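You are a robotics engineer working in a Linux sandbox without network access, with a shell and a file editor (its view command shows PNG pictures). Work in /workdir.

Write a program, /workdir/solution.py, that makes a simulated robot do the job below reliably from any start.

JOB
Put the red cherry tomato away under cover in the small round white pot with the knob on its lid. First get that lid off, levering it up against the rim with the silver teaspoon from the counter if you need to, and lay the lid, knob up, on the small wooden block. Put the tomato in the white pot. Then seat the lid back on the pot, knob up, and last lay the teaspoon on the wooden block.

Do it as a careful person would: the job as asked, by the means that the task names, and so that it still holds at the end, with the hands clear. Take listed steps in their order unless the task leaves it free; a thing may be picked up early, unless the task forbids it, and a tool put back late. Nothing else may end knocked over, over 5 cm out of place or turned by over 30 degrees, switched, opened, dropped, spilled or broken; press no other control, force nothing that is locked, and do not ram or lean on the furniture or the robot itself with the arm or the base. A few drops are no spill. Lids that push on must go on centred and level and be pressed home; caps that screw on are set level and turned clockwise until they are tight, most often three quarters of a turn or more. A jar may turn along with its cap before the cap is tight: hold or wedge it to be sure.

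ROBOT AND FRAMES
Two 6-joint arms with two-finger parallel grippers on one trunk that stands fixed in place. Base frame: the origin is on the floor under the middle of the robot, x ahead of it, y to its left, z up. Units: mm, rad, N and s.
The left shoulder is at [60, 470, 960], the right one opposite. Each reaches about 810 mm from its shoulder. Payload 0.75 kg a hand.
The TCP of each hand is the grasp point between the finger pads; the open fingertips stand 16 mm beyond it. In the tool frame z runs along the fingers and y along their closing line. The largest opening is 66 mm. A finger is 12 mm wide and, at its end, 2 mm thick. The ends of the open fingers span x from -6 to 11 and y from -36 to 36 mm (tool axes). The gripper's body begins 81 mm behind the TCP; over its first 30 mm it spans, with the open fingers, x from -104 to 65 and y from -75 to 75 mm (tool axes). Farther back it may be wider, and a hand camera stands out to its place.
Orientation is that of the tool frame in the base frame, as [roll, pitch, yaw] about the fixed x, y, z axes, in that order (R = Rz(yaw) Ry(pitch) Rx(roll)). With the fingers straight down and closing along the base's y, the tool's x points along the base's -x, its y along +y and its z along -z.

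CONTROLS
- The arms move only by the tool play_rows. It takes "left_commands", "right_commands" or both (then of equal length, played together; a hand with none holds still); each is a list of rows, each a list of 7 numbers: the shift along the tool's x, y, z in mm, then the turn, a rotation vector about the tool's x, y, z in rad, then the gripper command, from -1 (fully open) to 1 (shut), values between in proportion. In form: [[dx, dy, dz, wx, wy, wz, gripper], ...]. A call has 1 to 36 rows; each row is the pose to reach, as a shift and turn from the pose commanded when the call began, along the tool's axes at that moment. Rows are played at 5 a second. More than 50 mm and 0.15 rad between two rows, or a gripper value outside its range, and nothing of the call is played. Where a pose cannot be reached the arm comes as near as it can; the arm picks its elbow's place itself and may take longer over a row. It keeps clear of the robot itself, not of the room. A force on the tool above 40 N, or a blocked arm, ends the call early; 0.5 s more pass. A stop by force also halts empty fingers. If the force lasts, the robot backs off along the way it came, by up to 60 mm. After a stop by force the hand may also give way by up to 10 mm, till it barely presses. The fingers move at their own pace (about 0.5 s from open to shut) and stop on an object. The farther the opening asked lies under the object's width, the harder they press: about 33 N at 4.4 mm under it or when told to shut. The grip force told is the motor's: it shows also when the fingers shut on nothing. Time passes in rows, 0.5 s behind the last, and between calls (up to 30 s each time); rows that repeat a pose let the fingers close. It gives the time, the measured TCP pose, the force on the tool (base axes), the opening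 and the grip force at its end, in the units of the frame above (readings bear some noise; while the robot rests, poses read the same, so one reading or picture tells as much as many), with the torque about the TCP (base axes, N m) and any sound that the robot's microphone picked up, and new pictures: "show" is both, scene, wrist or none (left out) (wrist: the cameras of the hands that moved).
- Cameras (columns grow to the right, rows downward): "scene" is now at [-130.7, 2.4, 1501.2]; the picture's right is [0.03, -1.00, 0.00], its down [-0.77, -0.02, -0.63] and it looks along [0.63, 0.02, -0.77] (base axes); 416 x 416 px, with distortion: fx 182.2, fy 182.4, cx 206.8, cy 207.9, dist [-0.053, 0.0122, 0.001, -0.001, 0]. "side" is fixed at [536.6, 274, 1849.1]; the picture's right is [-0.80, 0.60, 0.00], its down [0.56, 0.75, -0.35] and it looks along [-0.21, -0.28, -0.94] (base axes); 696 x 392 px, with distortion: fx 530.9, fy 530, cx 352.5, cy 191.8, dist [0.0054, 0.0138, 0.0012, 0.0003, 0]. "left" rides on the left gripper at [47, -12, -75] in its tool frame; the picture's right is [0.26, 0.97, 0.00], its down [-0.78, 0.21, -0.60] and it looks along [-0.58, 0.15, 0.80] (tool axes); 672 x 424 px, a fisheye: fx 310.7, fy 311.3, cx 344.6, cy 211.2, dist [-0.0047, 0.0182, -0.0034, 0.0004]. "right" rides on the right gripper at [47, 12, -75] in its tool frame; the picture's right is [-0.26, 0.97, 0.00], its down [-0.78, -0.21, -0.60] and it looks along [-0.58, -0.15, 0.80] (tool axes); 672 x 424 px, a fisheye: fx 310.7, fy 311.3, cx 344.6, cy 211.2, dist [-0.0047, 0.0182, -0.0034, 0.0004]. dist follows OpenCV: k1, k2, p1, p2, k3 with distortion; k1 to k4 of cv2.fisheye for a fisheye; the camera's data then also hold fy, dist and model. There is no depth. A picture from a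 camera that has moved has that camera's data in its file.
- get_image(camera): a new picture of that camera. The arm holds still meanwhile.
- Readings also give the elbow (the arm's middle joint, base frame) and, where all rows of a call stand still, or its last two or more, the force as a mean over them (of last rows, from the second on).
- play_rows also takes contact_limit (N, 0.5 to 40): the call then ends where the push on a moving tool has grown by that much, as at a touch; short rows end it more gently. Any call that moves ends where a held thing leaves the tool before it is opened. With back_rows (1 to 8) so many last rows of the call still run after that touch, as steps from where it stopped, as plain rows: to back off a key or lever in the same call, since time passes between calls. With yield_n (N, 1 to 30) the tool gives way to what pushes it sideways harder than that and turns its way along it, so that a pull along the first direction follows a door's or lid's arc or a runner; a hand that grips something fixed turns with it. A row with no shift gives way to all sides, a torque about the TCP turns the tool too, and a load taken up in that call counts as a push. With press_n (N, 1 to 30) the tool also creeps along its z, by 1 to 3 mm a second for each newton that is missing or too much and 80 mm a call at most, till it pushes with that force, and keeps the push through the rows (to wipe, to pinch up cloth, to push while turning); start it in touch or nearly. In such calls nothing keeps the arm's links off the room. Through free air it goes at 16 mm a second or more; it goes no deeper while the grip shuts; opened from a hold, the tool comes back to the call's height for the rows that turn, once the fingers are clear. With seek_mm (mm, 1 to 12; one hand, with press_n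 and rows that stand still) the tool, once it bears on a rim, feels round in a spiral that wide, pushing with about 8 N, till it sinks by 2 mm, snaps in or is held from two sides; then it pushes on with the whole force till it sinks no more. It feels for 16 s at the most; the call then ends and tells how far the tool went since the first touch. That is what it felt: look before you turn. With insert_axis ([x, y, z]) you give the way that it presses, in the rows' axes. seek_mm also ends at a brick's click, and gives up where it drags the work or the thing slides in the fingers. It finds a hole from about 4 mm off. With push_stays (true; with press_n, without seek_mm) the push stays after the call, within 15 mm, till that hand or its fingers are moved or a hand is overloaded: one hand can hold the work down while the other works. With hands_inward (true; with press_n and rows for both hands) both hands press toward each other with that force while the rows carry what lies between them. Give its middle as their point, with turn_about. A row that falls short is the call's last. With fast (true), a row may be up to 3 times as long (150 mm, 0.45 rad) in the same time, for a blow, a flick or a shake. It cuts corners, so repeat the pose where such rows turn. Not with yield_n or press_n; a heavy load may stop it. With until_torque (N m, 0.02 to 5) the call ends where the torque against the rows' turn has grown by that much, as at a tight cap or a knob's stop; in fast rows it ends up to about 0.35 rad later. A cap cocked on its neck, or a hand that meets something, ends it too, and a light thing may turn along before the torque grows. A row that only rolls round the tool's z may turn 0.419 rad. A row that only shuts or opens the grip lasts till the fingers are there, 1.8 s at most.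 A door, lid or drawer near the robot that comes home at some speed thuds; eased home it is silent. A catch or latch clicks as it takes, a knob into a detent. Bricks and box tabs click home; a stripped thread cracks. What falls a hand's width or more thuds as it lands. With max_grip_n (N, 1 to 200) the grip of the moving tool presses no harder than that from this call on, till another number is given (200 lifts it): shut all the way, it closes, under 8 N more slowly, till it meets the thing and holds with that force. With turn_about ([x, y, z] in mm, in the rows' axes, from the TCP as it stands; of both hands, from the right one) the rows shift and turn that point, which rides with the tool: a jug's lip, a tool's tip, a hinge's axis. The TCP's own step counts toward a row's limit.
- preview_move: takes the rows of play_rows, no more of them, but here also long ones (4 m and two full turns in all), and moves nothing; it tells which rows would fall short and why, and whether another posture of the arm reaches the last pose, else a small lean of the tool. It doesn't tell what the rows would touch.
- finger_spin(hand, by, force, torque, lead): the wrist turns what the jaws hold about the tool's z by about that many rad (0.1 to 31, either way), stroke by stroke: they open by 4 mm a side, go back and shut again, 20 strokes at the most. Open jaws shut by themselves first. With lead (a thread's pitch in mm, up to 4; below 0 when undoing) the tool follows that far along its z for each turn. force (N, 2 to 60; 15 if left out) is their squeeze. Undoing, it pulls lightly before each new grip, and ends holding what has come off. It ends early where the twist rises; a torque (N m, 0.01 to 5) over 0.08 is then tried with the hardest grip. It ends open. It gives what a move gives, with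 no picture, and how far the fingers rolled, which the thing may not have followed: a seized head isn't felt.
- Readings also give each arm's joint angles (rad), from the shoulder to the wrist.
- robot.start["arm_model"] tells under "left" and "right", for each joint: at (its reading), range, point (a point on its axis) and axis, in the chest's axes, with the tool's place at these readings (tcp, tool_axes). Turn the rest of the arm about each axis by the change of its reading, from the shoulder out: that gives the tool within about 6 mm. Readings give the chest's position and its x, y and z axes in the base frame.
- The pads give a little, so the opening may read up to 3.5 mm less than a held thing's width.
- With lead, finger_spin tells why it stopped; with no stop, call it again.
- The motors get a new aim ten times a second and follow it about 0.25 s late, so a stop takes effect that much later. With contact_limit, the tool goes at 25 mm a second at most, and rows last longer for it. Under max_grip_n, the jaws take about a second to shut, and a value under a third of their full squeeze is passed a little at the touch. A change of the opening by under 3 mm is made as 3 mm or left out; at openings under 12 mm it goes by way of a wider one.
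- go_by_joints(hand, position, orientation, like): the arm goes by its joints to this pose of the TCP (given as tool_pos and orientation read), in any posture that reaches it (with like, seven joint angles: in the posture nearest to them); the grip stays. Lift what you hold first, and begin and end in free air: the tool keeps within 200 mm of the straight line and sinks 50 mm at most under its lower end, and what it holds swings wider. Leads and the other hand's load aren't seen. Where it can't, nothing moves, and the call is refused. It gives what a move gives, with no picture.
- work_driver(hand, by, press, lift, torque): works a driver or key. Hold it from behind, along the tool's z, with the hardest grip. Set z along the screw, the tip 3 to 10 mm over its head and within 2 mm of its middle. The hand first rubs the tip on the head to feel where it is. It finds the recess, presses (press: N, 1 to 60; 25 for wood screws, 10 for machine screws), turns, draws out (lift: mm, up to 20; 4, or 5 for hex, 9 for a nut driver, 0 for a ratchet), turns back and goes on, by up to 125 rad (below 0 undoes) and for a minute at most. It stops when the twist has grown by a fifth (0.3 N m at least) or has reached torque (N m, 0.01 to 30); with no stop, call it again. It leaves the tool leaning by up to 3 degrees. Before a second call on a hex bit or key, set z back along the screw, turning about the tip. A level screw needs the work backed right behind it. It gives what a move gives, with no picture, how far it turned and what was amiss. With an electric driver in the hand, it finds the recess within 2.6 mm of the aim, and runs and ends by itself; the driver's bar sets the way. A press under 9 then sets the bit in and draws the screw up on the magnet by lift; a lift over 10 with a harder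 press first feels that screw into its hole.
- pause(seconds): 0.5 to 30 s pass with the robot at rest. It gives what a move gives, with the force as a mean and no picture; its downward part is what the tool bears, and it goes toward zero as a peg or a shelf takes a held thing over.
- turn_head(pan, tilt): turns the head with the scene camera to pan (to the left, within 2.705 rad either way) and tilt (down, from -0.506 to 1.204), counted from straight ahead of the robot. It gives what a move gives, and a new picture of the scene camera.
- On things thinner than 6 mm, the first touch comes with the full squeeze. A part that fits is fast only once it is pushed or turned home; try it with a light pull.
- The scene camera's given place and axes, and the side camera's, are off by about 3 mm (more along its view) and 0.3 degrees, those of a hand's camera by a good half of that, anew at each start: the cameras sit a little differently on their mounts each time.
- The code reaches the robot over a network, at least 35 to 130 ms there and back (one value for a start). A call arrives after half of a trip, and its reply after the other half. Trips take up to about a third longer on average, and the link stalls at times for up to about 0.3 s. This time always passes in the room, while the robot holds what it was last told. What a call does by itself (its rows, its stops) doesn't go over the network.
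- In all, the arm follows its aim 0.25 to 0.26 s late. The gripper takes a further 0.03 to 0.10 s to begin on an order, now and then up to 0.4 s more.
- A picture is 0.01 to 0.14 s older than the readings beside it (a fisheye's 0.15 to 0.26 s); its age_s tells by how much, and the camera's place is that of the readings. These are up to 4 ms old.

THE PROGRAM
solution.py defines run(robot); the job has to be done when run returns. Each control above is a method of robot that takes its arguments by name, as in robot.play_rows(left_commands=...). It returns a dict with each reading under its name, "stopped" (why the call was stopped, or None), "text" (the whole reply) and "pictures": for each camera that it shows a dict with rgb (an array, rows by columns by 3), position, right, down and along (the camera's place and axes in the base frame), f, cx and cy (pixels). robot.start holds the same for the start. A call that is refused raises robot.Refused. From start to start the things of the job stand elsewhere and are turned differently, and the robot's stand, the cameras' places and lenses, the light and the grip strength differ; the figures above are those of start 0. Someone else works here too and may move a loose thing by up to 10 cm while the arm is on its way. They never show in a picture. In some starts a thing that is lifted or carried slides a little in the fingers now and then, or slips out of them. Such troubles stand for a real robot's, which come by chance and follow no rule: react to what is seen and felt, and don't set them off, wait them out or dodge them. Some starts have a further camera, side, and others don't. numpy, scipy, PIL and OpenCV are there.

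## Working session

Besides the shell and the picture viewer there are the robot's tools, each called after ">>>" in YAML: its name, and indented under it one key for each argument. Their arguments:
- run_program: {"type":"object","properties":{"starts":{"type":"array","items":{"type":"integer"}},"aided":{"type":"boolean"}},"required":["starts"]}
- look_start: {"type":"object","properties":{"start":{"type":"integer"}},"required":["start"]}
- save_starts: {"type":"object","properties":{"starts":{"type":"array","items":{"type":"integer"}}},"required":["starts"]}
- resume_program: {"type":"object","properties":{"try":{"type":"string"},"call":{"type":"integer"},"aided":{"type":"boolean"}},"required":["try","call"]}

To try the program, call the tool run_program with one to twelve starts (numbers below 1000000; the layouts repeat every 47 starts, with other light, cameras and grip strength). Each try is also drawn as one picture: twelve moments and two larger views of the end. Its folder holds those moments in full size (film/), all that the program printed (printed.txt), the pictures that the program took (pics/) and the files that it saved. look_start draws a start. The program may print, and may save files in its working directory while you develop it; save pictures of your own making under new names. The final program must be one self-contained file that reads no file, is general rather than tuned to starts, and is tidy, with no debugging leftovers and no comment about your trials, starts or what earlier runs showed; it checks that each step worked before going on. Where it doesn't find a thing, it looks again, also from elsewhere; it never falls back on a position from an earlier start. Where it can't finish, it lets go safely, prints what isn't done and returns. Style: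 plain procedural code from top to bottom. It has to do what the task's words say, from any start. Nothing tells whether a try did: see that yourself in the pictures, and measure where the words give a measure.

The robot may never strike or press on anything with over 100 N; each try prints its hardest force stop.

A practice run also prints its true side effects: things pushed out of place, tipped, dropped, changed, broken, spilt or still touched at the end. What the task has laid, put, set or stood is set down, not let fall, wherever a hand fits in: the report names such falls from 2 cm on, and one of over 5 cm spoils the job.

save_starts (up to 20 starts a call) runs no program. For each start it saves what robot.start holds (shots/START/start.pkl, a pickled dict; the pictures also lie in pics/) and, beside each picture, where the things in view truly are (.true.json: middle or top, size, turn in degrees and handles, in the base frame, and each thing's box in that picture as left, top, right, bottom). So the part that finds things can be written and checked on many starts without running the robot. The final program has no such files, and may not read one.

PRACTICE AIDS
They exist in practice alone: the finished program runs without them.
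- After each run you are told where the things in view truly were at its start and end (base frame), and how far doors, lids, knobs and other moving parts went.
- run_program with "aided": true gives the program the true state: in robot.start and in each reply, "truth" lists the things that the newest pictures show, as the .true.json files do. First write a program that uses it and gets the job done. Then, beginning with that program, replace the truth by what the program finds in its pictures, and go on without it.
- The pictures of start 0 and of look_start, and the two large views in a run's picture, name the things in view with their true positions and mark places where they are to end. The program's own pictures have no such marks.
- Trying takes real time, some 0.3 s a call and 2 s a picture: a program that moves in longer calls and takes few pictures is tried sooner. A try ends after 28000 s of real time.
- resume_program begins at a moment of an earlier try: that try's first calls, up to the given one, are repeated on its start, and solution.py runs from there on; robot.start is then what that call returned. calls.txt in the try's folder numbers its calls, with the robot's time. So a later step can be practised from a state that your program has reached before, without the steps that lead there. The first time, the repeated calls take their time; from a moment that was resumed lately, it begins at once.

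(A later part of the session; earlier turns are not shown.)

```bash
cd /workdir; wc -l src/*.py dev/*.py; cat src/p1.py
```

```text
   537 src/p1.py
   168 src/p2.py
   547 src/p3.py
    20 dev/akin.py
    13 dev/an1.py
    31 dev/an2.py
    15 dev/an3.py
    40 dev/an4.py
    25 dev/an5.py
   108 dev/base.py
    38 dev/cam.py
    10 dev/collect.py
     9 dev/creep.py
   109 dev/dbg.py
    11 dev/depth.py
    26 dev/drop.py
    29 dev/e1.py
    27 dev/e2.py
    25 dev/e3.py
    47 dev/feas.py
    14 dev/jn.py
    14 dev/jn2.py
    36 dev/kin.py
     8 dev/lag.py
    21 dev/lag2.py
    18 dev/lidtest.py
   142 dev/mock.py
    14 dev/mont.py
    20 dev/plot.py
    22 dev/sheet.py
    10 dev/slides.py
    23 dev/stations.py
    38 dev/t.py
    20 dev/tv1.py
    29 dev/tv2.py
   105 dev/vis.py
    28 dev/x1.py
    24 dev/x2.py
  2421 total
"""Put the cherry tomato away in the small white pot, close the pot, and lay the teaspoon on the block.

Things are found by fitting their outlines to the pictures. Every fit also calibrates the arm that
carries the camera, so all poses here are true poses in the base frame (mm, rad), not readings.
A pose is a pair (position, rotation matrix); a thing's origin is the middle of its foot.
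"""
from itertools import product

import cv2
import numpy as np
from scipy.spatial.transform import Rotation

STATE = {}


# ---------------------------------------------------------------- geometry

UP = np.array([0.0, 0.0, 1.0])


def length(v):
    return np.linalg.norm(v, axis=-1)


def unit(v):
    return v / np.maximum(length(v), 1e-12)[..., None]


def turn(vector):
    return Rotation.from_rotvec(vector).as_matrix()


def turn_vector(matrix):
    return Rotation.from_matrix(matrix).as_rotvec()


def about_z(angle):
    c, s = np.cos(angle), np.sin(angle)
    return np.array([[c, -s, 0], [s, c, 0], [0, 0, 1]])


def about_y(angle):
    c, s = np.cos(angle), np.sin(angle)
    return np.array([[c, 0, s], [0, 1, 0], [-s, 0, c]])


def compose(first, second):
    return first[0] + first[1] @ second[0], first[1] @ second[1]


def inverse(pose):
    return -pose[0] @ pose[1], pose[1].T


def heading(v):
    return np.arctan2(v[1], v[0])


def tilt(rotation):
    return np.arccos(np.clip(rotation[2, 2], -1, 1))


def carry_over(lever):
    """Maps a small shift and turn of a body to those of its point at the end of the lever."""
    matrix = np.eye(6)
    matrix[:3, 3:] = np.cross(lever, np.eye(3))
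    return matrix


# ---------------------------------------------------------------- shapes, each a list of convex parts

def lathe(profile, n=48):
    a = np.arange(n) * 2 * np.pi / n
    return np.concatenate([np.c_[r * np.cos(a), r * np.sin(a), np.full(n, z)] for r, z in profile])


def ellipsoid(radii, centre, n=32, rings=13):
    a = np.linspace(-np.pi / 2, np.pi / 2, rings)
    return lathe(zip(np.cos(a), np.sin(a)), n) * radii + centre


def lattice(*axes):
    return np.array(list(product(*axes)), float)


def fill(corners, n):
    return np.concatenate([np.linspace(a, b, n) for i, a in enumerate(corners) for b in corners[:i]])


COUNTER = 915.0
BLOCK_HEIGHT = 40.0
POT_HEIGHT = 65.0
POT_MOUTH = 34.5
LID_SEAT = 58.0

POT = [lathe([(27.5, 0), (27.5, 4)]),
       lathe([(27, 4), (35, 11), (40.8, 19), (43.7, 26), (44.6, 33), (43.7, 41), (41.2, 49), (38.3, 56)]),
       lathe([(38.3, 57), (39.2, 61), (39.2, POT_HEIGHT)])]
LID = [lathe([(32, 0), (32, 7)]),
       lathe([(39.2, 7), (39.2, 9.6), (30, 13.5), (20, 17), (8, 19.5)]),
       lathe([(5, 19), (5, 28)]),
       lathe([(6, 26), (9.2, 28.5), (9.9, 31.5), (9.1, 34.3), (6, 36)])]
COVERED_POT = POT + [part + LID_SEAT * UP for part in LID[1:]]
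SHAPES = {
    "pot": POT,
    "lid": LID,
    "block": [np.concatenate([ellipsoid(3, c, 12, 7) for c in lattice((-67, 67), (-37, 37), (3, 37))])],
    "tomato": [ellipsoid([15, 15, 13.8], 13.6 * UP)],
    "spoon": [lathe([(1, 7), (0.7, 2.5), (0.3, 0.3)], 24) * [22, 15, 1] + [49, 0, 0],
              np.concatenate([lattice([x], (-y, y), (1.5, 3.5)) for x, y in ((-70, 7.3), (-58, 9), (29, 2.6))])],
    "crock": [lathe([(48, 0), (59, 15), (60, 60), (57, 118), (35, 128)]), lathe([(9, 125), (13, 140)])],
}
THINGS = list(SHAPES)
HALF_TURNS = {"block": 1, "spoon": 2}

# Ways in which a thing may lie after a fall, as heading and tilt in degrees.
FALLEN = {"lid": [(0, 0), *product(range(0, 360, 24), (25, 50, 75, 100, 138))]}

# Room that each thing takes up, as rounded boxes: half length, half width, corner radius, height.
ROOM = {"pot": [(0, 0, 45, 50), (0, 0, 40, 65)], "lid": [(0, 0, 40, 17), (0, 0, 10, 36)],
        "block": [(70, 40, 0, 40)], "tomato": [(0, 0, 15, 30)], "spoon": [(58, 0, 14, 7)],
        "crock": [(0, 0, 65, 130), (0, 0, 20, 142)], "cover": [(0, 0, 40, 75), (0, 0, 10, 94)]}

# One finger in the tool frame, with y counted from its pad, and the rest of the hand.
FINGER = [np.concatenate([lattice((-4, 8.5), (0, 2.5), [17]), lattice([20], (6, 26), [-40]),
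                          lattice([-23], (6, 28), [-57])]),
          np.concatenate([lattice([x], (7, 29), [z]) for x, z in
                          ((20, -39), (26, -45), (27, -53), (19, -62), (19, -81), (-15, -81), (-15, -57))])]
FINGER_POINTS = np.unique(np.concatenate([fill(part, 4) for part in FINGER]).round(), axis=0)
BODY_POINTS = np.concatenate([lattice((-35, 0, 35), np.linspace(-78, 78, 7), (-81, -110, -140)),
                              lattice((-104, -80, -55), (-35, 0, 35), (-81, -125)),
                              lattice((50, 67), (-35, 0, 35), (-72, -95, -120)),
                              lathe([(42, z) for z in (-165, -195, -225)], 8)])


def shape(name):
    return COVERED_POT if name == "pot" and STATE["covered"] else SHAPES[name]


def resting(name, place, rotation):
    """The pose in which the thing, turned so, just touches the level of the place."""
    return place - (np.concatenate(SHAPES[name]) @ rotation[2]).min() * UP, rotation


def both_fingers(points, opening):
    side = points + [0, opening / 2, 0]
    return side, side * [1, -1, 1]


# ---------------------------------------------------------------- kinematics

UPPER_ARM, FOREARM, WRIST_TO_TCP = 305.9, 300.0, 199.7
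SHOULDERS = {"left": np.array([60.0, 470.0, 960.0]), "right": np.array([60.0, -470.0, 960.0])}
HANDS = list(SHOULDERS)

# Joint ranges in use: swing, shoulder, elbow, forearm roll, wrist bend, hand roll.
JOINT_LOW = np.array([-2.0, -0.6, 0.42, -1.45, 0.25, -2.9])
JOINT_HIGH = np.array([2.0, 1.33, 2.3, 1.45, 2.1, 2.9])


def other_than(hand):
    return "right" if hand == "left" else "left"


def tool_pose(hand, q):
    forearm = about_z(q[0]) @ about_y(q[1] + q[2])
    tool = forearm @ about_z(q[3]) @ about_y(q[4]) @ about_z(q[5])
    elbow = SHOULDERS[hand] + UPPER_ARM * (about_z(q[0]) @ about_y(q[1]))[:, 2]
    return elbow + FOREARM * forearm[:, 2] + WRIST_TO_TCP * tool[:, 2], tool


def joints_for(hand, position, rotation):
    """Joint angles for the pose; where it is too far away, the wrist stops short of it."""
    wrist = position - WRIST_TO_TCP * rotation[:, 2] - SHOULDERS[hand]
    bend = (wrist @ wrist - UPPER_ARM ** 2 - FOREARM ** 2) / (2 * UPPER_ARM * FOREARM)
    elbow = np.arccos(np.clip(bend, -1, np.cos(JOINT_LOW[2] - 0.05)))
    shoulder = (np.arctan2(length(wrist[:2]), wrist[2])
                - np.arctan2(FOREARM * np.sin(elbow), UPPER_ARM + FOREARM * np.cos(elbow)))
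    rest = (about_z(heading(wrist)) @ about_y(shoulder + elbow)).T @ rotation
    return np.array([heading(wrist), shoulder, elbow,
                     heading(rest[:, 2]), tilt(rest), np.arctan2(rest[2, 1], -rest[2, 0])])


def in_range(q):
    return bool(np.all((q > JOINT_LOW) & (q < JOINT_HIGH)))


def jacobian(hand, q):
    position, rotation = tool_pose(hand, q)
    nudged = [tool_pose(hand, q + dq) for dq in np.eye(6) * 1e-5]
    return np.array([np.r_[p - position, turn_vector(r @ rotation.T)] for p, r in nudged]).T / 1e-5


def pointing(yaw, lean):
    """Fingers down, their tips leaning out toward yaw; the closing line stays level."""
    return about_z(yaw) @ about_y(np.pi - lean)


def outward(hand, position):
    return heading(position - SHOULDERS[hand])


def read_joints(hand):
    """The arm's joint readings in the terms of tool_pose."""
    angles = np.delete(STATE["readings"][hand + "_joint angles"], 2)
    return angles * ([-1, 1, 1, -1, 1, -1] if hand == "left" else np.ones(6)) + [0, 0.1965, -0.1965, 0, 0, 0]


def true_joints(hand):
    return read_joints(hand) + STATE["offsets"][hand][:6]


def true_pose(hand):
    return tool_pose(hand, true_joints(hand))


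def opening(hand):
    return STATE["readings"][hand + "_gripper_width"]


# ---------------------------------------------------------------- pictures

def project(view, points):
    """Pixels of points in the base frame."""
    x, y, z = np.moveaxis((points - view["eye"]).astype(np.float32) @ view["axes"].astype(np.float32), -1, 0)
    k = [float(c) for c in view["dist"]]
    if view["model"] == "fisheye":
        r = np.hypot(x, y) + 1e-6
        angle = np.arctan2(r, z)
        a2 = angle * angle
        scale = angle * (1 + a2 * (k[0] + a2 * (k[1] + a2 * (k[2] + a2 * k[3])))) / r
        u, v = x * scale, y * scale
    else:
        x, y = x / np.maximum(z, 1), y / np.maximum(z, 1)
        r2 = np.minimum(x * x + y * y, 4)
        scale = 1 + r2 * (k[0] + r2 * (k[1] + r2 * k[4]))
        u = x * scale + 2 * k[2] * x * y + k[3] * (r2 + 2 * x * x)
        v = y * scale + 2 * k[3] * x * y + k[2] * (r2 + 2 * y * y)
    return np.stack([view["f"] * u + view["cx"], view["fy"] * v + view["cy"]], -1).astype(np.float32)


def sample(image, pixels):
    return cv2.remap(image, np.clip(pixels, -9, 9999).astype(np.float32), None, cv2.INTER_LINEAR)


def blank_out(mask, view, points):
    cv2.fillConvexPoly(mask, cv2.convexHull(np.clip(project(view, points), -999, 1999).astype(np.int32)), 0)


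def make_view(camera, picture):
    """A picture with its camera's pose and a mask of the pixels that the fingers leave free."""
    view = {"dist": np.zeros(5), "model": "radial", "fy": picture["f"], **picture, "camera": camera}
    view["colour"] = np.asarray(picture["rgb"], np.float32)
    view["eye"] = np.array(picture["position"], float)
    view["axes"] = np.array([picture["right"], picture["down"], picture["along"]], float).T
    free = np.ones(view["colour"].shape[:2], np.float32)
    if camera in HANDS:
        view["joints"] = read_joints(camera)
        position, rotation = tool_pose(camera, view["joints"])
        view["mount"] = (rotation.T @ (view["eye"] - position), rotation.T @ view["axes"])
        free = cv2.circle(0 * free, (int(view["cx"]), int(view["cy"])), int(1.08 * view["f"]), 1, -1)
        for part in FINGER:
            for finger in both_fingers(fill(part, 8), opening(camera)):
                blank_out(free, view, position + finger @ rotation.T)
        calibrate(view)
    view["free"] = cv2.erode(free, np.ones((9, 9)), borderValue=0)
    return view


def calibrate(view):
    """Gives a hand camera's view the pose that the arm's latest calibration yields."""
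    hand = view["camera"]
    if hand in HANDS:
        offsets = STATE["offsets"][hand]
        view["tool"] = position, rotation = tool_pose(hand, view["joints"] + offsets[:6])
        view["eye"] = position + rotation @ (view["mount"][0] + offsets[6:])
        view["axes"] = rotation @ view["mount"][1]


def take_view(camera):
    return make_view(camera, STATE["robot"].get_image(camera=camera)["pictures"][camera])


def likeness(view, name, height):
    """A grey picture in which the thing is brighter than what it stands on."""
    red, green, blue = np.moveaxis(view["colour"], 2, 0)
    if name == "block":
        return np.minimum(red, green) - 0.85 * blue
    if name == "tomato":
        return 0.5 * (red - green) * np.clip((green - blue + 6) / 16, 0, 1)
    if name == "crock":
        return 0.5 * (red - green)
    if name == "spoon":
        return blue - green if height > COUNTER + 20 and STATE["held"] != name else (red + green + blue) / 3
    return np.minimum(np.minimum(red, green), blue)


def outline(parts, pose, eye, count):
    """Points on a shape's outline as seen from the eye, and their outward normals."""
    origin, rotation = pose
    rays = [part @ rotation.T + (origin - eye) for part in parts]
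    along = unit(np.concatenate(rays).mean(0))
    across = unit(np.cross(along, [0.3, 0.5, 0.1]))
    sideways = np.stack([across, np.cross(along, across)], 1)
    hulls = []
    for part in rays:
        flat = part @ sideways / np.maximum(part @ along, 1)[:, None]
        first = cv2.convexHull((1000 * flat).astype(np.float32), returnPoints=False)[:, 0]
        second = np.roll(first, -1)
        arc = np.r_[0, np.cumsum(length(flat[second] - flat[first]))]
        hulls.append((part[first], part[second], unit(np.cross(part[second], part[first])), arc))
    step = max(hull[3][-1] for hull in hulls) / count
    points, normals = [], []
    for i, (first, second, normal, arc) in enumerate(hulls):
        s = np.arange(step / 2, arc[-1], step)
        k = np.searchsorted(arc, s) - 1
        spots = first[k] + ((s - arc[k]) / np.diff(arc)[k])[:, None] * (second - first)[k]
        outside = np.ones(len(spots), bool)
        for other in hulls[:i] + hulls[i + 1:]:
            outside &= (spots @ other[2].T).max(1) > 0
        points.append(spots[outside] + eye)
        normals.append(normal[k][outside])
    return np.concatenate(points), np.concatenate(normals)


def search(view, name, centre, reach, rotations, finest):
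    """The likeliest few poses of the thing, turned in one of these ways, within reach (x, y) of the centre."""
    image, free = likeness(view, name, centre[2]), free_pixels(view, name)
    distance = length(centre - view["eye"])
    step = max(0.9 * distance / view["f"], finest)
    margin = step if name in ("spoon", "tomato") else 1.3 * step
    tiles = np.ceil(np.array(reach) / (0.2 * distance)).astype(int)
    half = np.array(reach) / tiles
    shifts = lattice(*[np.arange(-h, h + step, step) for h in half], [0])[:, None]
    found = []
    for middle in centre + lattice(*[h * np.arange(1 - n, n, 2) for h, n in zip(half, tiles)], [0]):
        if length(project(view, middle) - [view["cx"], view["cy"]]) > 1.5 * view["f"]:
            continue
        for rotation in rotations:
            pose = resting(name, middle, rotation)
            points, normals = outline(shape(name), pose, view["eye"], 26)
            inner = project(view, points - margin * normals + shifts)
            outer = project(view, points + 1.3 * margin * normals + shifts)
            seen = sample(free, inner) * sample(free, outer)
            contrast = np.clip((sample(image, inner) - sample(image, outer) - 8) / 35, -1, 1)
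            score = (seen * contrast).sum(1) / (seen.sum(1) + 0.3 * len(points))
            found.append((score.max(), pose[0] + shifts[score.argmax(), 0], rotation))
    best = []
    for score, position, rotation in sorted(found, key=lambda item: -item[0]):
        if len(best) < 4 and score > 0.1 and all(
                length(position - p) > 10 or length(turn_vector(rotation @ r.T)) > 0.4 for p, r in best):
            best.append((position, rotation))
    return best


def find_edges(view, image, free, name, pose, reach):
    """For the visible outline: pixels per mm, how far out the nearest edge lies, and its strength."""
    points, normals = outline(shape(name), pose, view["eye"], 140)
    pixels = project(view, points)
    across = project(view, points + normals) - pixels
    s = np.arange(-reach - 1.5, reach + 1.6, 0.5)
    probes = pixels[:, None] + s[:, None] * unit(across)[:, None]
    values = sample(image, probes)
    drop = (values[:, :-4] - values[:, 4:]) * sample(free, probes)[:, 2:-2]
    s = s[2:-2]
    j = np.argmax((drop * np.exp(-0.5 * (s / reach) ** 2))[:, 1:-1], 1) + 1
    before, strength, after = (drop[np.arange(len(j)), j + d] for d in (-1, 0, 1))
    offset = s[j] + 0.25 * np.clip((after - before) / np.maximum(2 * strength - before - after, 1e-3), -1, 1)
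    seen = sample(free, pixels[None])[0] > 0.99
    return seen.mean(), [a[seen] for a in (points, normals, length(across), offset, strength)]


def fit(view, name, guess, covariance):
    """Fits the outline to the picture's edges, given a guess of the pose and that guess's covariance."""
    origin, rotation = guess
    image, free = likeness(view, name, origin[2]), free_pixels(view, name)
    prior = 4 * np.eye(7)
    prior[:6, :6] = np.linalg.inv(covariance)
    pixels_per_mm = view["f"] / length(origin - view["eye"])
    blur = 0.0
    for reach in np.round(np.geomspace(max(3, (4 if name == "spoon" else 7) * pixels_per_mm), 2.5, 12)):
        share, (points, normals, scale, offset, strength) = find_edges(
            view, image, free, name, (origin, rotation), reach)
        if share < 0.2:
            return None
        offset = offset - blur
        slope = np.c_[normals * scale[:, None], np.cross(points - origin, normals) * scale[:, None], 1 + 0 * scale]
        weight = np.clip(strength / 35, 0, 1) / (1 + (3 * offset / reach) ** 2) * 0.2 * min(1, pixels_per_mm)
        information = prior + slope.T @ (slope * weight[:, None])
        drift = np.r_[origin - guess[0], turn_vector(rotation @ guess[1].T), blur]
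        change = np.linalg.solve(information, slope.T @ (weight * offset) - prior @ drift)
        origin, rotation, blur = origin + change[:3], turn(change[3:6]) @ rotation, blur + change[6]
    matched = (abs(offset) < np.clip(0.6 * pixels_per_mm, 0.9, 2)) * np.clip((strength - 6) / 12, 0, 1)
    return {"pose": (origin, rotation), "covariance": np.linalg.inv(information)[:6, :6],
            "quality": matched.mean() * share / (share + 0.08) * 1.08, "share": share}


def free_pixels(view, name):
    """The view's mask without the other things that hide this one or have its colour."""
    free = view["free"].copy()
    hides = {"block": ("pot", "lid", "spoon"), "pot": ("lid",), "spoon": ("pot", "lid"),
             "lid": ("pot",), "tomato": ("pot",)}
    for other in {*hides.get(name, ()), STATE["held"]} - {name}:
        if other in STATE["poses"] or other and other == STATE["held"]:
            origin, rotation = pose_of(other)
            for part in shape(other):
                middle = part.mean(0)
                blank_out(free, view, origin + (part + 2.5 * unit(part - middle)) @ rotation.T)
    return free


def spot(view, name, centre, reach):
    """The best fit of the thing standing near the centre, or None if the picture does not show it."""
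    if view["camera"] in HANDS:
        doubt = np.sqrt(STATE["covariance"].diagonal()[slot(view["camera"])][:5].sum())
        spread = [30, 30, 6 + 200 * doubt, 0.03 + doubt, 0.03 + doubt, 0.5]
    else:
        spread = [30, 30, 2, 0.01, 0.01, 0.5]
    yaws = np.radians(np.arange(0, max(1, 180 * HALF_TURNS.get(name, 0)), 7.5))
    guesses = search(view, name, centre, reach, [about_z(yaw) for yaw in yaws], 2.5)
    fits = [fit(view, name, guess, np.diag(spread) ** 2) for guess in guesses]
    fits = [f for f in fits if f and f["quality"] > 0.55 and tilt(f["pose"][1]) < 4 * spread[3] + 0.1
            and abs(f["pose"][0][2] - centre[2]) < 3 * spread[2]]
    return max(fits, key=lambda f: f["quality"], default=None)


def fit_all(views, name, guess):
    """Fits the thing, however it lies, to several pictures; gives how well they agree, and its pose."""
    pose, covariance = guess, np.diag([20, 20, 20, 0.3, 0.3, 0.3]) ** 2
    agreement = []
    for view in views * 2:
        fitted = fit(view, name, pose, covariance + np.diag([1.5] * 3 + [0.01] * 3) ** 2)
        agreement.append(min(1, 2 * fitted["share"]) * (fitted["quality"] - 0.4) if fitted else 0)
        if fitted and fitted["quality"] > 0.5:
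            pose, covariance = fitted["pose"], fitted["covariance"]
    return sum(agreement[len(views):]), pose


def spot_fallen(views, name, centre):
    """The best fit of the thing to several pictures, whichever way it has fallen near the centre."""
    rotations = [about_z(yaw) @ about_y(tip) for yaw, tip in np.radians(FALLEN[name])]
    fits = [fit_all(views[i:] + views[:i], name, guess) for i, view in enumerate(views)
            for guess in search(view, name, centre, (200, 280), rotations, 5)]
    return max(fits, key=lambda fitted: fitted[0], default=(0, None))


# ---------------------------------------------------------------- what is known of the arms and the things

# One Kalman filter holds each arm's six joint offsets and camera shift, and each thing's pose.
OFFSET_SPREAD = np.array([0.022, 0.009, 0.012, 0.05, 0.03, 0.04, 1, 1, 1])
OFFSET_DRIFT = np.array([0.001, 0.001, 0.0015, 0.003, 0.003, 0.004, 0, 0, 0])


def slot(name):
    first = 9 * HANDS.index(name) if name in HANDS else 18 + 6 * THINGS.index(name)
    return slice(first, first + (9 if name in HANDS else 6))


def pose_of(name):
    if name == STATE["held"]:
        return compose(true_pose(STATE["holder"]), STATE["in_hand"])
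    if name == "lid" and STATE["covered"]:
        return STATE["poses"]["pot"][0] + LID_SEAT * UP, np.eye(3)
    return STATE["poses"][name]


def lies_at(name, pose, spread):
    """Notes the thing's pose, and forgets where it was before."""
    STATE["poses"][name] = pose
    covariance, place = STATE["covariance"], slot(name)
    covariance[place, :] = covariance[:, place] = 0
    covariance[place, place] = np.diag(spread) ** 2


def stands_at(name, pose, floor, doubt=40):
    rocking = 0.05 if name == "tomato" else 0.006
    lies_at(name, (np.r_[pose[0][:2], floor], about_z(heading(pose[1][:, 0]))),
            [doubt, doubt, 0.4, rocking, rocking, 0.5])


def askew(name, pose):
    """True if the thing rests neither level on the counter or the block, nor in its seat on the pot."""
    return name in FALLEN and (tilt(pose[1]) > 0.1 or min(abs(pose[0][2] - COUNTER - [0, BLOCK_HEIGHT])) > 6
                               and not (name == "lid" and STATE["covered"]))


def learn(view, name, fitted):
    """Lets a fit correct the thing's pose and the calibration of the arm that saw it, unless it contradicts them."""
    hand, (origin, rotation), (known, turned) = view["camera"], fitted["pose"], STATE["poses"][name]
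    lever = carry_over(origin - view["eye"])
    wobble = [0.3] * 3 + [0.002] * 3 if hand in HANDS else [3] * 3 + [0.005] * 3
    noise = fitted["covariance"] + lever @ np.diag(wobble) ** 2 @ lever.T
    covariance = STATE["covariance"]
    sees = np.zeros((6, len(covariance)))
    sees[:, slot(name)] = np.eye(6)
    if hand in HANDS:
        moves = carry_over(origin - view["tool"][0]) @ jacobian(hand, view["joints"])
        sees[:, slot(hand)] = -np.c_[moves, np.r_[view["tool"][1], np.zeros((3, 3))]]
        travelled = length(view["joints"] - STATE["last_look"].get(hand, view["joints"]))
        covariance[slot(hand), slot(hand)] += np.diag(OFFSET_DRIFT ** 2) * min(1, 2 * travelled)
        STATE["last_look"][hand] = view["joints"]
    if name == "block" and rotation[:, 0] @ turned[:, 0] < 0:
        rotation = rotation @ about_z(np.pi)
    twist = turn_vector(rotation @ turned.T) if name in HALF_TURNS else np.cross(turned[:, 2], rotation[:, 2])
    surprise = np.r_[origin - known, twist]
    expected = noise + sees @ covariance @ sees.T
    if surprise @ np.linalg.solve(expected, surprise) > 35:
        return False
    gain = np.linalg.solve(expected, sees @ covariance).T
    change = gain @ surprise
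    covariance -= gain @ expected @ gain.T
    for arm in HANDS:
        STATE["offsets"][arm] = STATE["offsets"][arm] + change[slot(arm)]
    for thing, (position, turned) in STATE["poses"].items():
        STATE["poses"][thing] = (position + change[slot(thing)][:3], turn(change[slot(thing)][3:]) @ turned)
    calibrate(view)
    return True


def learn_anew(view, name, fitted, floor):
    """Takes a clear fit as the thing's new place on the floor, if it can stand there."""
    if fitted["share"] < 0.45 or fitted["quality"] < 0.65:
        return False
    before = {"poses": dict(STATE["poses"]), "covariance": STATE["covariance"].copy()}
    stands_at(name, fitted["pose"], floor)
    if learn(view, name, fitted):
        return True
    STATE.update(before)
    return False


def begin(robot):
    STATE.update(robot=robot, readings=robot.start, covered=True, held=None, holder=None, in_hand=None,
                 upset=False, trying=None, failed=[], poses={}, last_look={}, grips=dict.fromkeys(HANDS, -1.0),
                 senses=dict.fromkeys(HANDS, np.ones(6)), offsets=dict.fromkeys(HANDS, np.zeros(9)),
                 covariance=np.diag(np.r_[OFFSET_SPREAD, OFFSET_SPREAD, np.ones(6 * len(THINGS))] ** 2))
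    STATE["aims"] = {hand: read_joints(hand) for hand in HANDS}
```

```bash
cd /workdir; cat src/p2.py
```

```text
# ---------------------------------------------------------------- room round the hand

def hand_points(pose, gap, loaded=False):
    points = np.concatenate([*both_fingers(FINGER_POINTS, gap), BODY_POINTS])
    if loaded and STATE["held"]:
        load = np.concatenate(SHAPES[STATE["held"]])[::3]
        points = np.concatenate([points, STATE["in_hand"][0] + load @ STATE["in_hand"][1].T])
    return pose[0] + points @ pose[1].T


def clearance(points, ignore=()):
    """The least distance from the points to the things that stand on the counter."""
    least = np.inf
    for name, (origin, rotation) in STATE["poses"].items():
        if name in ignore or name == STATE["held"]:
            continue
        local = (points - origin) @ rotation
        boxes = ROOM[name] + (ROOM["cover"] if name == "pot" and STATE["covered"] else [])
        for half_length, half_width, radius, height in boxes:
            beside = length(np.maximum(abs(local[:, :2]) - [half_length, half_width], 0)) - radius
            beyond = abs(local[:, 2] - height / 2) - height / 2
            least = min(least, np.hypot(np.maximum(beside, 0), np.maximum(beyond, 0)).min())
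    return least


def room_at(hand, pose):
    """The least distance from the hand and its load to the counter and the things on it."""
    points = hand_points(pose, opening(hand), loaded=hand == STATE["holder"])
    return min(clearance(points), points[:, 2].min() - COUNTER)


def raised(pose, height):
    return pose[0] + height * UP, pose[1]


def shifted(pose, along_tool):
    return pose[0] + pose[1] @ along_tool, pose[1]


# ---------------------------------------------------------------- moving

def note(hand, reply):
    STATE["readings"] = {**STATE["readings"], **reply}
    if reply["stopped"]:
        STATE["aims"][hand] = read_joints(hand)
        raise RuntimeError(f"the {hand} arm was stopped: {reply['stopped']}")


def send(hand, aims, **options):
    """Plays joint aims as rows, each counted from the aim that stood when its call began."""
    while aims:
        back, rows = inverse(tool_pose(hand, STATE["aims"][hand])), []
        while aims and len(rows) < 36 and (not rows or length(rows[-1][3:6]) < 2):
            aim, *aims = aims
            shift, rotation = compose(back, tool_pose(hand, aim))
            rows.append([*shift.tolist(), *turn_vector(rotation).tolist(), STATE["grips"][hand]])
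        reply = STATE["robot"].play_rows(**{hand + "_commands": rows}, **options)
        STATE["aims"][hand] = aim
        note(hand, reply)


def anchor(hand, position, rotation):
    """Goes by joints to a pose as it is read, after which the arm's aim is known exactly."""
    orientation = Rotation.from_matrix(rotation).as_euler("xyz")
    reply = STATE["robot"].go_by_joints(hand=hand, position=position.tolist(), orientation=orientation.tolist())
    STATE["aims"][hand] = joints_for(hand, position, rotation)
    note(hand, reply)


def friction_lag(q, sense):
    """How far each joint's aim must lie from its place before it moves in this sense."""
    reach = UPPER_ARM * np.sin(q[1]) + FOREARM * np.sin(q[1] + q[2])
    return np.where(sense > 0, [2, -5, 0, 2, 2, 2], [-2, -0.09 * reach - 1, -13, -2, -4, -2]) / 1000


def pieces(hand, start, goal, step, turn_step):
    (p0, r0), (p1, r1) = tool_pose(hand, start), tool_pose(hand, goal)
    angle = max(length(turn_vector(r0.T @ r1)), abs(goal - start).max())
    count = int(1 + max(length(p1 - p0) / step, angle / turn_step))
    return np.arange(1, count + 1) / count


def follow(hand, path, step):
    """Moves through true joint angles, aiming past each by the friction's lag, and eases to a halt."""
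    at, sense, aims = read_joints(hand), STATE["senses"][hand], [STATE["aims"][hand]]
    for to_go, q in zip(range(len(path), 0, -1), np.array(path) - STATE["offsets"][hand][:6]):
        sense = np.where((q - at) * sense < -0.002, -sense, sense)
        at = np.where((q - at) * sense > 0, q, at)
        last, aim = aims[-1], q + friction_lag(q, sense)
        pace = min(1.5 * step, 6 * to_go ** 2)
        aims += [last + share * (aim - last) for share in pieces(hand, last, aim, pace, min(pace / 200, 0.11))]
    STATE["senses"][hand] = sense
    send(hand, aims[1:] + aims[-1:] * 2)


def nearest_joints(hand, pose):
    return np.clip(joints_for(hand, *pose), JOINT_LOW - 0.05, JOINT_HIGH + 0.05)


def within_reach(hand, pose):
    return tool_pose(hand, nearest_joints(hand, pose))


def line(hand, corners, step):
    """Joint angles that take the TCP straight from corner to corner, as far as the arm's reach allows."""
    path, start = [], true_joints(hand)
    for goal in [nearest_joints(hand, corner) for corner in corners]:
        p0, p1 = tool_pose(hand, start)[0], tool_pose(hand, goal)[0]
        path += [nearest_joints(hand, (p0 + share * (p1 - p0), tool_pose(hand, start + share * (goal - start))[1]))
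                 for share in pieces(hand, start, goal, step, 0.09)]
        start = goal
    return path


def go(hand, *corners):
    follow(hand, line(hand, corners, 6), 6)


def travel(hand, pose):
    """Moves to the pose through free air, no higher than it takes to clear everything on the way."""
    ends = [true_pose(hand), within_reach(hand, pose)]
    at_ends = [room_at(hand, end) - 2 for end in ends]

    def lack_of_room(at):
        wanted = [least + 0.3 * length((at[0] - end[0])[:2]) for least, end in zip(at_ends, ends)]
        return min(18, *wanted) - room_at(hand, at)

    ways = []
    for height in (0, *(max(end[0][2] for end in ends) + np.arange(0, 200, 15))):
        path = line(hand, [raised(end, height - end[0][2]) for end in ends if end[0][2] < height] + ends[1:], 25)
        ways.append((max(lack_of_room(tool_pose(hand, q)) for q in path), path))
        if ways[-1][0] < 0:
            break
    lack, path = min(ways, key=lambda way: round(way[0]))
    if lack > 10 or at_ends[1] < 0 or length(ends[1][0] - pose[0]) > 40:
        raise RuntimeError(f"the {hand} hand has no free way to its place")
    follow(hand, path, 25)


def park(hand):
    """Takes the hand aside, clear of the things and of the head camera's view."""
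    pose = np.array([290.0, 0.96 * SHOULDERS[hand][1], 1155.0]), pointing(0, 0)
    if length(true_pose(hand)[0] - pose[0]) > 50:
        if true_pose(hand)[0][2] < 1140:
            travel(hand, pose)
        anchor(hand, *pose)


def set_fingers(hand, gap, force=25):
    STATE["grips"][hand] = float(np.clip(1 - gap / 33, -1, 1))
    send(hand, [STATE["aims"][hand]] * (4 if gap else 8), max_grip_n=force)


def touch_down(hand, pose, beyond):
    """Lowers the hand to the pose and aims on below it, so that the soft arm rests there lightly."""
    go(hand, raised(pose, 12), raised(pose, -beyond))


def settle(hand, pose, tolerance):
    """Goes to the pose, and makes up for the soft arm's miss if that is too large; gives the last aim."""
    go(hand, pose)
    miss = pose[0] - true_pose(hand)[0]
    if length(miss) > tolerance:
        pose = pose[0] + 0.6 * miss, pose[1]
        go(hand, pose)
    return pose
```

```bash
cd /workdir; sed -n 1,290p src/p3.py
```

```text
# ---------------------------------------------------------------- looking for things

WORK_CENTRE = np.array([490.0, -40.0, COUNTER])
WORK_REACH = (260, 500)


def over_block(point, margin):
    origin, rotation = pose_of("block")
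    return bool(np.all(abs((point - origin) @ rotation)[:2] < np.array(ROOM["block"][0][:2]) - margin))


def nearer_hand(name):
    return min(HANDS, key=lambda hand: length(pose_of(name)[0] - SHOULDERS[hand]))


def points_of(name):
    origin, rotation = pose_of(name)
    return origin + np.concatenate(shape(name)) @ rotation.T


def share_in_view(view, name):
    points = outline(shape(name), pose_of(name), view["eye"], 60)[0]
    return sample(free_pixels(view, name), project(view, points)[None]).mean()


def sight(view, name):
    """True if the picture shows the thing at or close by its known place."""
    if askew(name, pose_of(name)):
        fitted = fit(view, name, pose_of(name), np.diag([8, 8, 8, 0.1, 0.1, 0.1]) ** 2)
        return bool(fitted) and fitted["quality"] > 0.55 and learn(view, name, fitted)
    centre = pose_of(name)[0]
    fitted = spot(view, name, centre, (20, 20))
    return bool(fitted) and (learn(view, name, fitted) or learn_anew(view, name, fitted, centre[2]))


def seek(view, name):
    """True if the picture shows the thing somewhere on the block or the counter."""
    if name in STATE["poses"] and askew(name, pose_of(name)):
        return False
    if name in GRIPS and "block" in STATE["poses"]:
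        top = raised(pose_of("block"), BLOCK_HEIGHT)[0]
        fitted = spot(view, name, top, (60, 60))
        if fitted and over_block(fitted["pose"][0], 0) and learn_anew(view, name, fitted, top[2]):
            return True
    if name in STATE["poses"]:
        fitted = spot(view, name, np.r_[pose_of(name)[0][:2], COUNTER], (130, 130))
    else:
        fitted = spot(view, name, WORK_CENTRE, WORK_REACH)
    return bool(fitted) and learn_anew(view, name, fitted, COUNTER)


def survey(view, wanted):
    """Updates the things that the picture shows, and searches it for the wanted ones; gives the names seen."""
    shares = {name: share_in_view(view, name) for name in STATE["poses"] if name != "crock"}
    seen = [name for name in sorted(shares, key=shares.get, reverse=True) if sight(view, name)]
    for name in THINGS:
        if name not in seen and (name in wanted or shares.get(name, 0) > 0.6) and seek(view, name):
            seen.append(name)
    return seen


def views_around():
    """Pictures of the work place, from one viewpoint after another."""
    if STATE["held"]:
        put_aside()
    for hand in HANDS:
        park(hand)
    yield take_view("scene")
    for name in ("pot", "block"):
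        if name in STATE["poses"]:
            yield take_view(hover_over(name))
    for hand in HANDS:
        park(other_than(hand))
        for swing in (0.3, 0.75, 1.1):
            yaw = -np.sign(SHOULDERS[hand][1]) * swing
            travel(hand, (SHOULDERS[hand] + about_z(yaw) @ [400, 0, 170], pointing(yaw, 0)))
            yield take_view(hand)


def find_fallen(name):
    """True if the pictures from all viewpoints agree on how the thing lies."""
    views = []
    for view in views_around():
        survey(view, [])
        views.append(view)
    for view in views:
        calibrate(view)
    agreement, pose = spot_fallen(views, name, (pose_of("pot")[0] + pose_of("block")[0]) / 2)
    if agreement < 0.7:
        return False
    if askew(name, pose):
        lies_at(name, pose, [4, 4, 4, 0.05, 0.05, 0.05])
    else:
        stands_at(name, pose, COUNTER + BLOCK_HEIGHT * (pose[0][2] > COUNTER + 20))
    return True


def find(name):
    """Makes sure that the thing's place is known, searching the whole work place if it is not."""
    if name in STATE["poses"] or name == STATE["held"] or name == "lid" and STATE["covered"]:
        return
    if name == "lid":
        # White on white does not show: a lid that lies nowhere else is felt for on the pot.
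        STATE["covered"] = not find_fallen(name)
    elif not any(name in survey(view, [name]) for view in views_around()):
        raise RuntimeError(f"cannot find the {name}")


def look(hand, name):
    """Updates all that the hand's camera shows; gives how far the named thing is from where it was."""
    name = "pot" if name == "lid" and STATE["covered"] else name
    before = pose_of(name)
    view = take_view(hand)
    if STATE["held"]:
        check_hold(view)
    if name not in survey(view, [name]) and share_in_view(view, name) > 0.4:
        if name == "lid" or name not in survey(take_view("scene"), [name]):
            del STATE["poses"][name]
            raise RuntimeError(f"the {name} is not where it was")
    after = pose_of(name)
    return length(after[0] - before[0]) + (50 * length(after[1][:, 0] - before[1][:, 0]) if name in HALF_TURNS else 0)


def viewpoint(hand, points, share, options):
    """Of (cost, pose) options, the free pose that is cheap and shows the hand's camera this share of the points."""
    view = take_view(hand)
    free = free_pixels(view, None)

    def worth(option):
        eye, axes = compose(option[1], view["mount"])
        shown = sample(free, project({**view, "eye": eye, "axes": axes}, points)[None]).mean()
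        return min(shown, share) - option[0]

    for _, pose in sorted(options, key=worth, reverse=True):
        if in_range(joints_for(hand, *pose)) and room_at(hand, pose) > 20:
            return pose
    raise RuntimeError(f"the {hand} hand has no place to look from")


def check_hold(view):
    """Makes sure that the thing is still in the fingers, and measures how it sits there."""
    name, hand = STATE["held"], STATE["holder"]
    if opening(hand) < GRIPS[name]["widths"][0]:
        raise RuntimeError(f"the {name} has slipped out of the fingers")
    guess, (position, rotation) = pose_of(name), view["tool"]
    play = carry_over(guess[0] - position - rotation @ pad_point(name)) @ np.kron(np.eye(2), rotation)
    covariance = play @ np.diag(GRIPS[name]["play"]) ** 2 @ play.T
    fitted = fit(view, name, guess, covariance)
    if fitted and fitted["quality"] > 0.55:
        STATE["in_hand"] = compose(inverse(view["tool"]), fitted["pose"])


def hover_over(name):
    """Takes the nearer hand's camera as steeply over the thing as the arm allows; gives that hand."""
    top = raised(pose_of(name), POT_HEIGHT)[0]
    hand = nearer_hand(name)
    yaw, options = outward(hand, top), []
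    for lean, roll, slant, aside in np.radians(
            lattice(range(0, 60, 10), range(-90, 91, 45), range(0, 41, 8), (-15, 0, 15))):
        rotation = pointing(yaw, lean) @ about_z(roll)
        ray = unit(about_z(yaw) @ [np.tan(slant), np.tan(aside), -1])
        options.append((2 * (1 + ray[2]) + 0.1 * lean + 0.03 * abs(roll),
                        (top - 160 * ray - rotation @ [47, 0, -75], rotation)))
    park(other_than(hand))
    travel(hand, viewpoint(hand, top + lathe([(POT_MOUTH, 0), (POT_MOUTH / 2, 0)]), 0.9, options))
    return hand


def tomato_in_pot():
    """True if a look down into the open pot shows something red there."""
    for _ in range(3):
        hand = hover_over("pot")
        if look(hand, "pot") < 15:
            break
    view = take_view(hand)
    outside = np.ones_like(view["free"])
    blank_out(outside, view, pose_of("pot")[0] + lathe([(POT_MOUTH, POT_HEIGHT)]))
    red, green, blue = view["colour"][outside == 0].T
    return np.sum(red > 1.6 * np.maximum(green, blue) + 10) > 100


# ---------------------------------------------------------------- choosing how to hold a thing

# For each thing: the grip's height over its foot and depth along the fingers, the gap of the open
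# fingers, the squeeze, the openings that mean a hold, and how it may shift and turn between the pads.
GRIPS = {
    "lid": {"height": 31.5, "depth": 8, "gap": 48, "force": 25, "widths": (7, 23),
            "play": (3, 1.5, 3, 0.08, 0.15, 0.08)},
    "tomato": {"height": 13.6, "depth": 7, "gap": 52, "force": 4, "widths": (22, 35),
               "play": (4, 1.5, 4, 0.01, 0.01, 0.01)},
    "spoon": {"height": 2, "depth": 17, "gap": 30, "force": 25, "widths": (2.5, 20),
              "play": (4, 1.5, 3, 0.08, 0.12, 0.08)},
}
HOPELESS = 10


def pad_point(name):
    return np.array([2.0, 0.0, GRIPS[name]["depth"]])


def holds_of(name, pose):
    """Ways to hold the thing, as (cost, the tool's pose in the frame that frame_of gives)."""
    def pinch(point, rotation):
        position = point - rotation @ pad_point(name)
        if name == "spoon":
            position[2] = -(FINGER_POINTS @ rotation[2]).min()
        return position, rotation

    if name == "spoon":
        return [(abs(along) / 40, pinch(along * np.eye(3)[0], pointing(swing, lean))) for along in (0, 18, -25, -50)
                for swing, lean in np.radians(lattice((0, 180), range(-35, 56, 5)))]
    middle = GRIPS[name]["height"] * UP
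    if not askew(name, pose):
        return [(0, pinch(middle, pointing(swing, lean)))
                for swing, lean in np.radians(lattice((0, 20, -20, 40, -40, 65, -65, 90, -90), range(0, 56, 5)))]
    by_knob = [(lean / 3, pinch(middle, pointing(swing, lean)))
               for swing, lean in np.radians(lattice(range(0, 360, 15), range(0, 91, 10)))]
    by_rim = [(lean / 3, pinch(about_z(swing) @ [-28, 0, 7], pointing(swing, lean) @ about_z(roll)))
              for swing, lean, roll in np.radians(lattice(range(0, 360, 15), (110, 125), (-90, 90)))]
    return by_knob + by_rim


def frame_of(name, pose, hand):
    """The thing's pose; a round thing is turned about its axis so that x points away from the shoulder."""
    if name == "spoon":
        return pose
    axis = pose[1][:, 2] if askew(name, pose) else UP
    return pose[0], turn(np.arccos(axis[2]) * unit(np.cross(UP, axis))) @ about_z(outward(hand, pose[0]))


def hold_pose(name, hand, hold):
    return compose(frame_of(name, pose_of(name), hand), hold)


def strain(hand, pose, name, ignore):
    """How awkward the pose is for the arm; infinite where it is out of reach or touches something."""
    q = joints_for(hand, *pose)
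    if not in_range(q):
        return np.inf
    points = np.concatenate([hand_points(shifted(pose, [0, 0, -back]), GRIPS[name]["gap"]) for back in (0, 30)])
    room = clearance(points, ignore)
    if room < 1 or points[:, 2].min() < COUNTER - 2 or pose[0][2] + (BODY_POINTS @ pose[1][2]).min() < COUNTER + 8:
        return np.inf
    return (np.pi - tilt(pose[1]) + 0.15 * abs(q[3]) + 0.1 * abs(q[5]) + 3 * max(0, 0.75 - q[2])
            + 0.05 * max(0, 20 - room) + 0.5 * max(0, 6 - room))


def easiest(hand, options, name, ignore):
    """The best of (cost, pose) options once the strain is added to their costs."""
    return min(((cost + strain(hand, pose, name, ignore), pose) for cost, pose in options), key=lambda o: o[0])


def goal_poses(name, goal, hand, in_hand):
    """The tool's (cost, pose) options that bring the held thing onto the block, or onto or into the pot."""
    origin, rotation = pose_of(goal)
    if name == "tomato":
        # The fingers go as far into the pot's mouth as they fit, which is less the more they lean.
        yaw, leans = outward(hand, origin), np.radians(np.arange(0, 55, 3))
        return [(0, (origin + about_z(yaw) @ [2 + 7 * np.sin(lean), 0, POT_HEIGHT]
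                     + pointing(yaw, lean) @ [-2, 0, 46 * np.cos(lean) - 26], pointing(yaw, lean))) for lean in leans]
    place = origin + (BLOCK_HEIGHT if goal == "block" else LID_SEAT) * UP
    yaws = [(0, yaw) for yaw in np.radians(np.arange(0, 360, 15))]
    if name == "spoon":
        yaws = [(off ** 2, end + off) for end, off in np.radians(lattice((0, 180), range(-27, 28, 9)))]
    return [(cost, compose((place, rotation @ about_z(yaw)), inverse(in_hand))) for cost, yaw in yaws]


def choose_hold(name, pose, goal, hands=HANDS):
    """The easiest hold as (cost, hand, hold), if possible one that also reaches the goal."""
    ignore, options = [name], []
    if name == "lid" and STATE["covered"] or name != "lid" and pose[0][2] > COUNTER + 30:
        ignore.append("pot" if name == "lid" else "block")
    for hand, (cost, hold) in product(hands, holds_of(name, pose)):
        tool = compose(frame_of(name, pose, hand), hold)
        failures = sum(failed[:2] == (name, hand) and np.sum(failed[2] * hold[1]) > 2.75 for failed in STATE["failed"])
        options.append((cost + failures + strain(hand, tool, name, ignore), hand, hold))
    best = (np.inf, None, None)
    for cost, hand, hold in sorted(options, key=lambda option: option[0]):
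        if cost < best[0]:
            onward = easiest(hand, goal_poses(name, goal, hand, inverse(hold)), name, (name, goal))[0]
            if onward == np.inf:
                # A stopover is needed, and leaning fingers reach more places for it.
                hopeless = hand == nearer_hand(goal) and not askew(name, pose)
                onward = 2 * max(0, tilt(hold[1]) - 2.65) + (HOPELESS if hopeless else 2.5)
            best = min(best, (cost + onward, hand, hold), key=lambda option: option[0])
    return best
```

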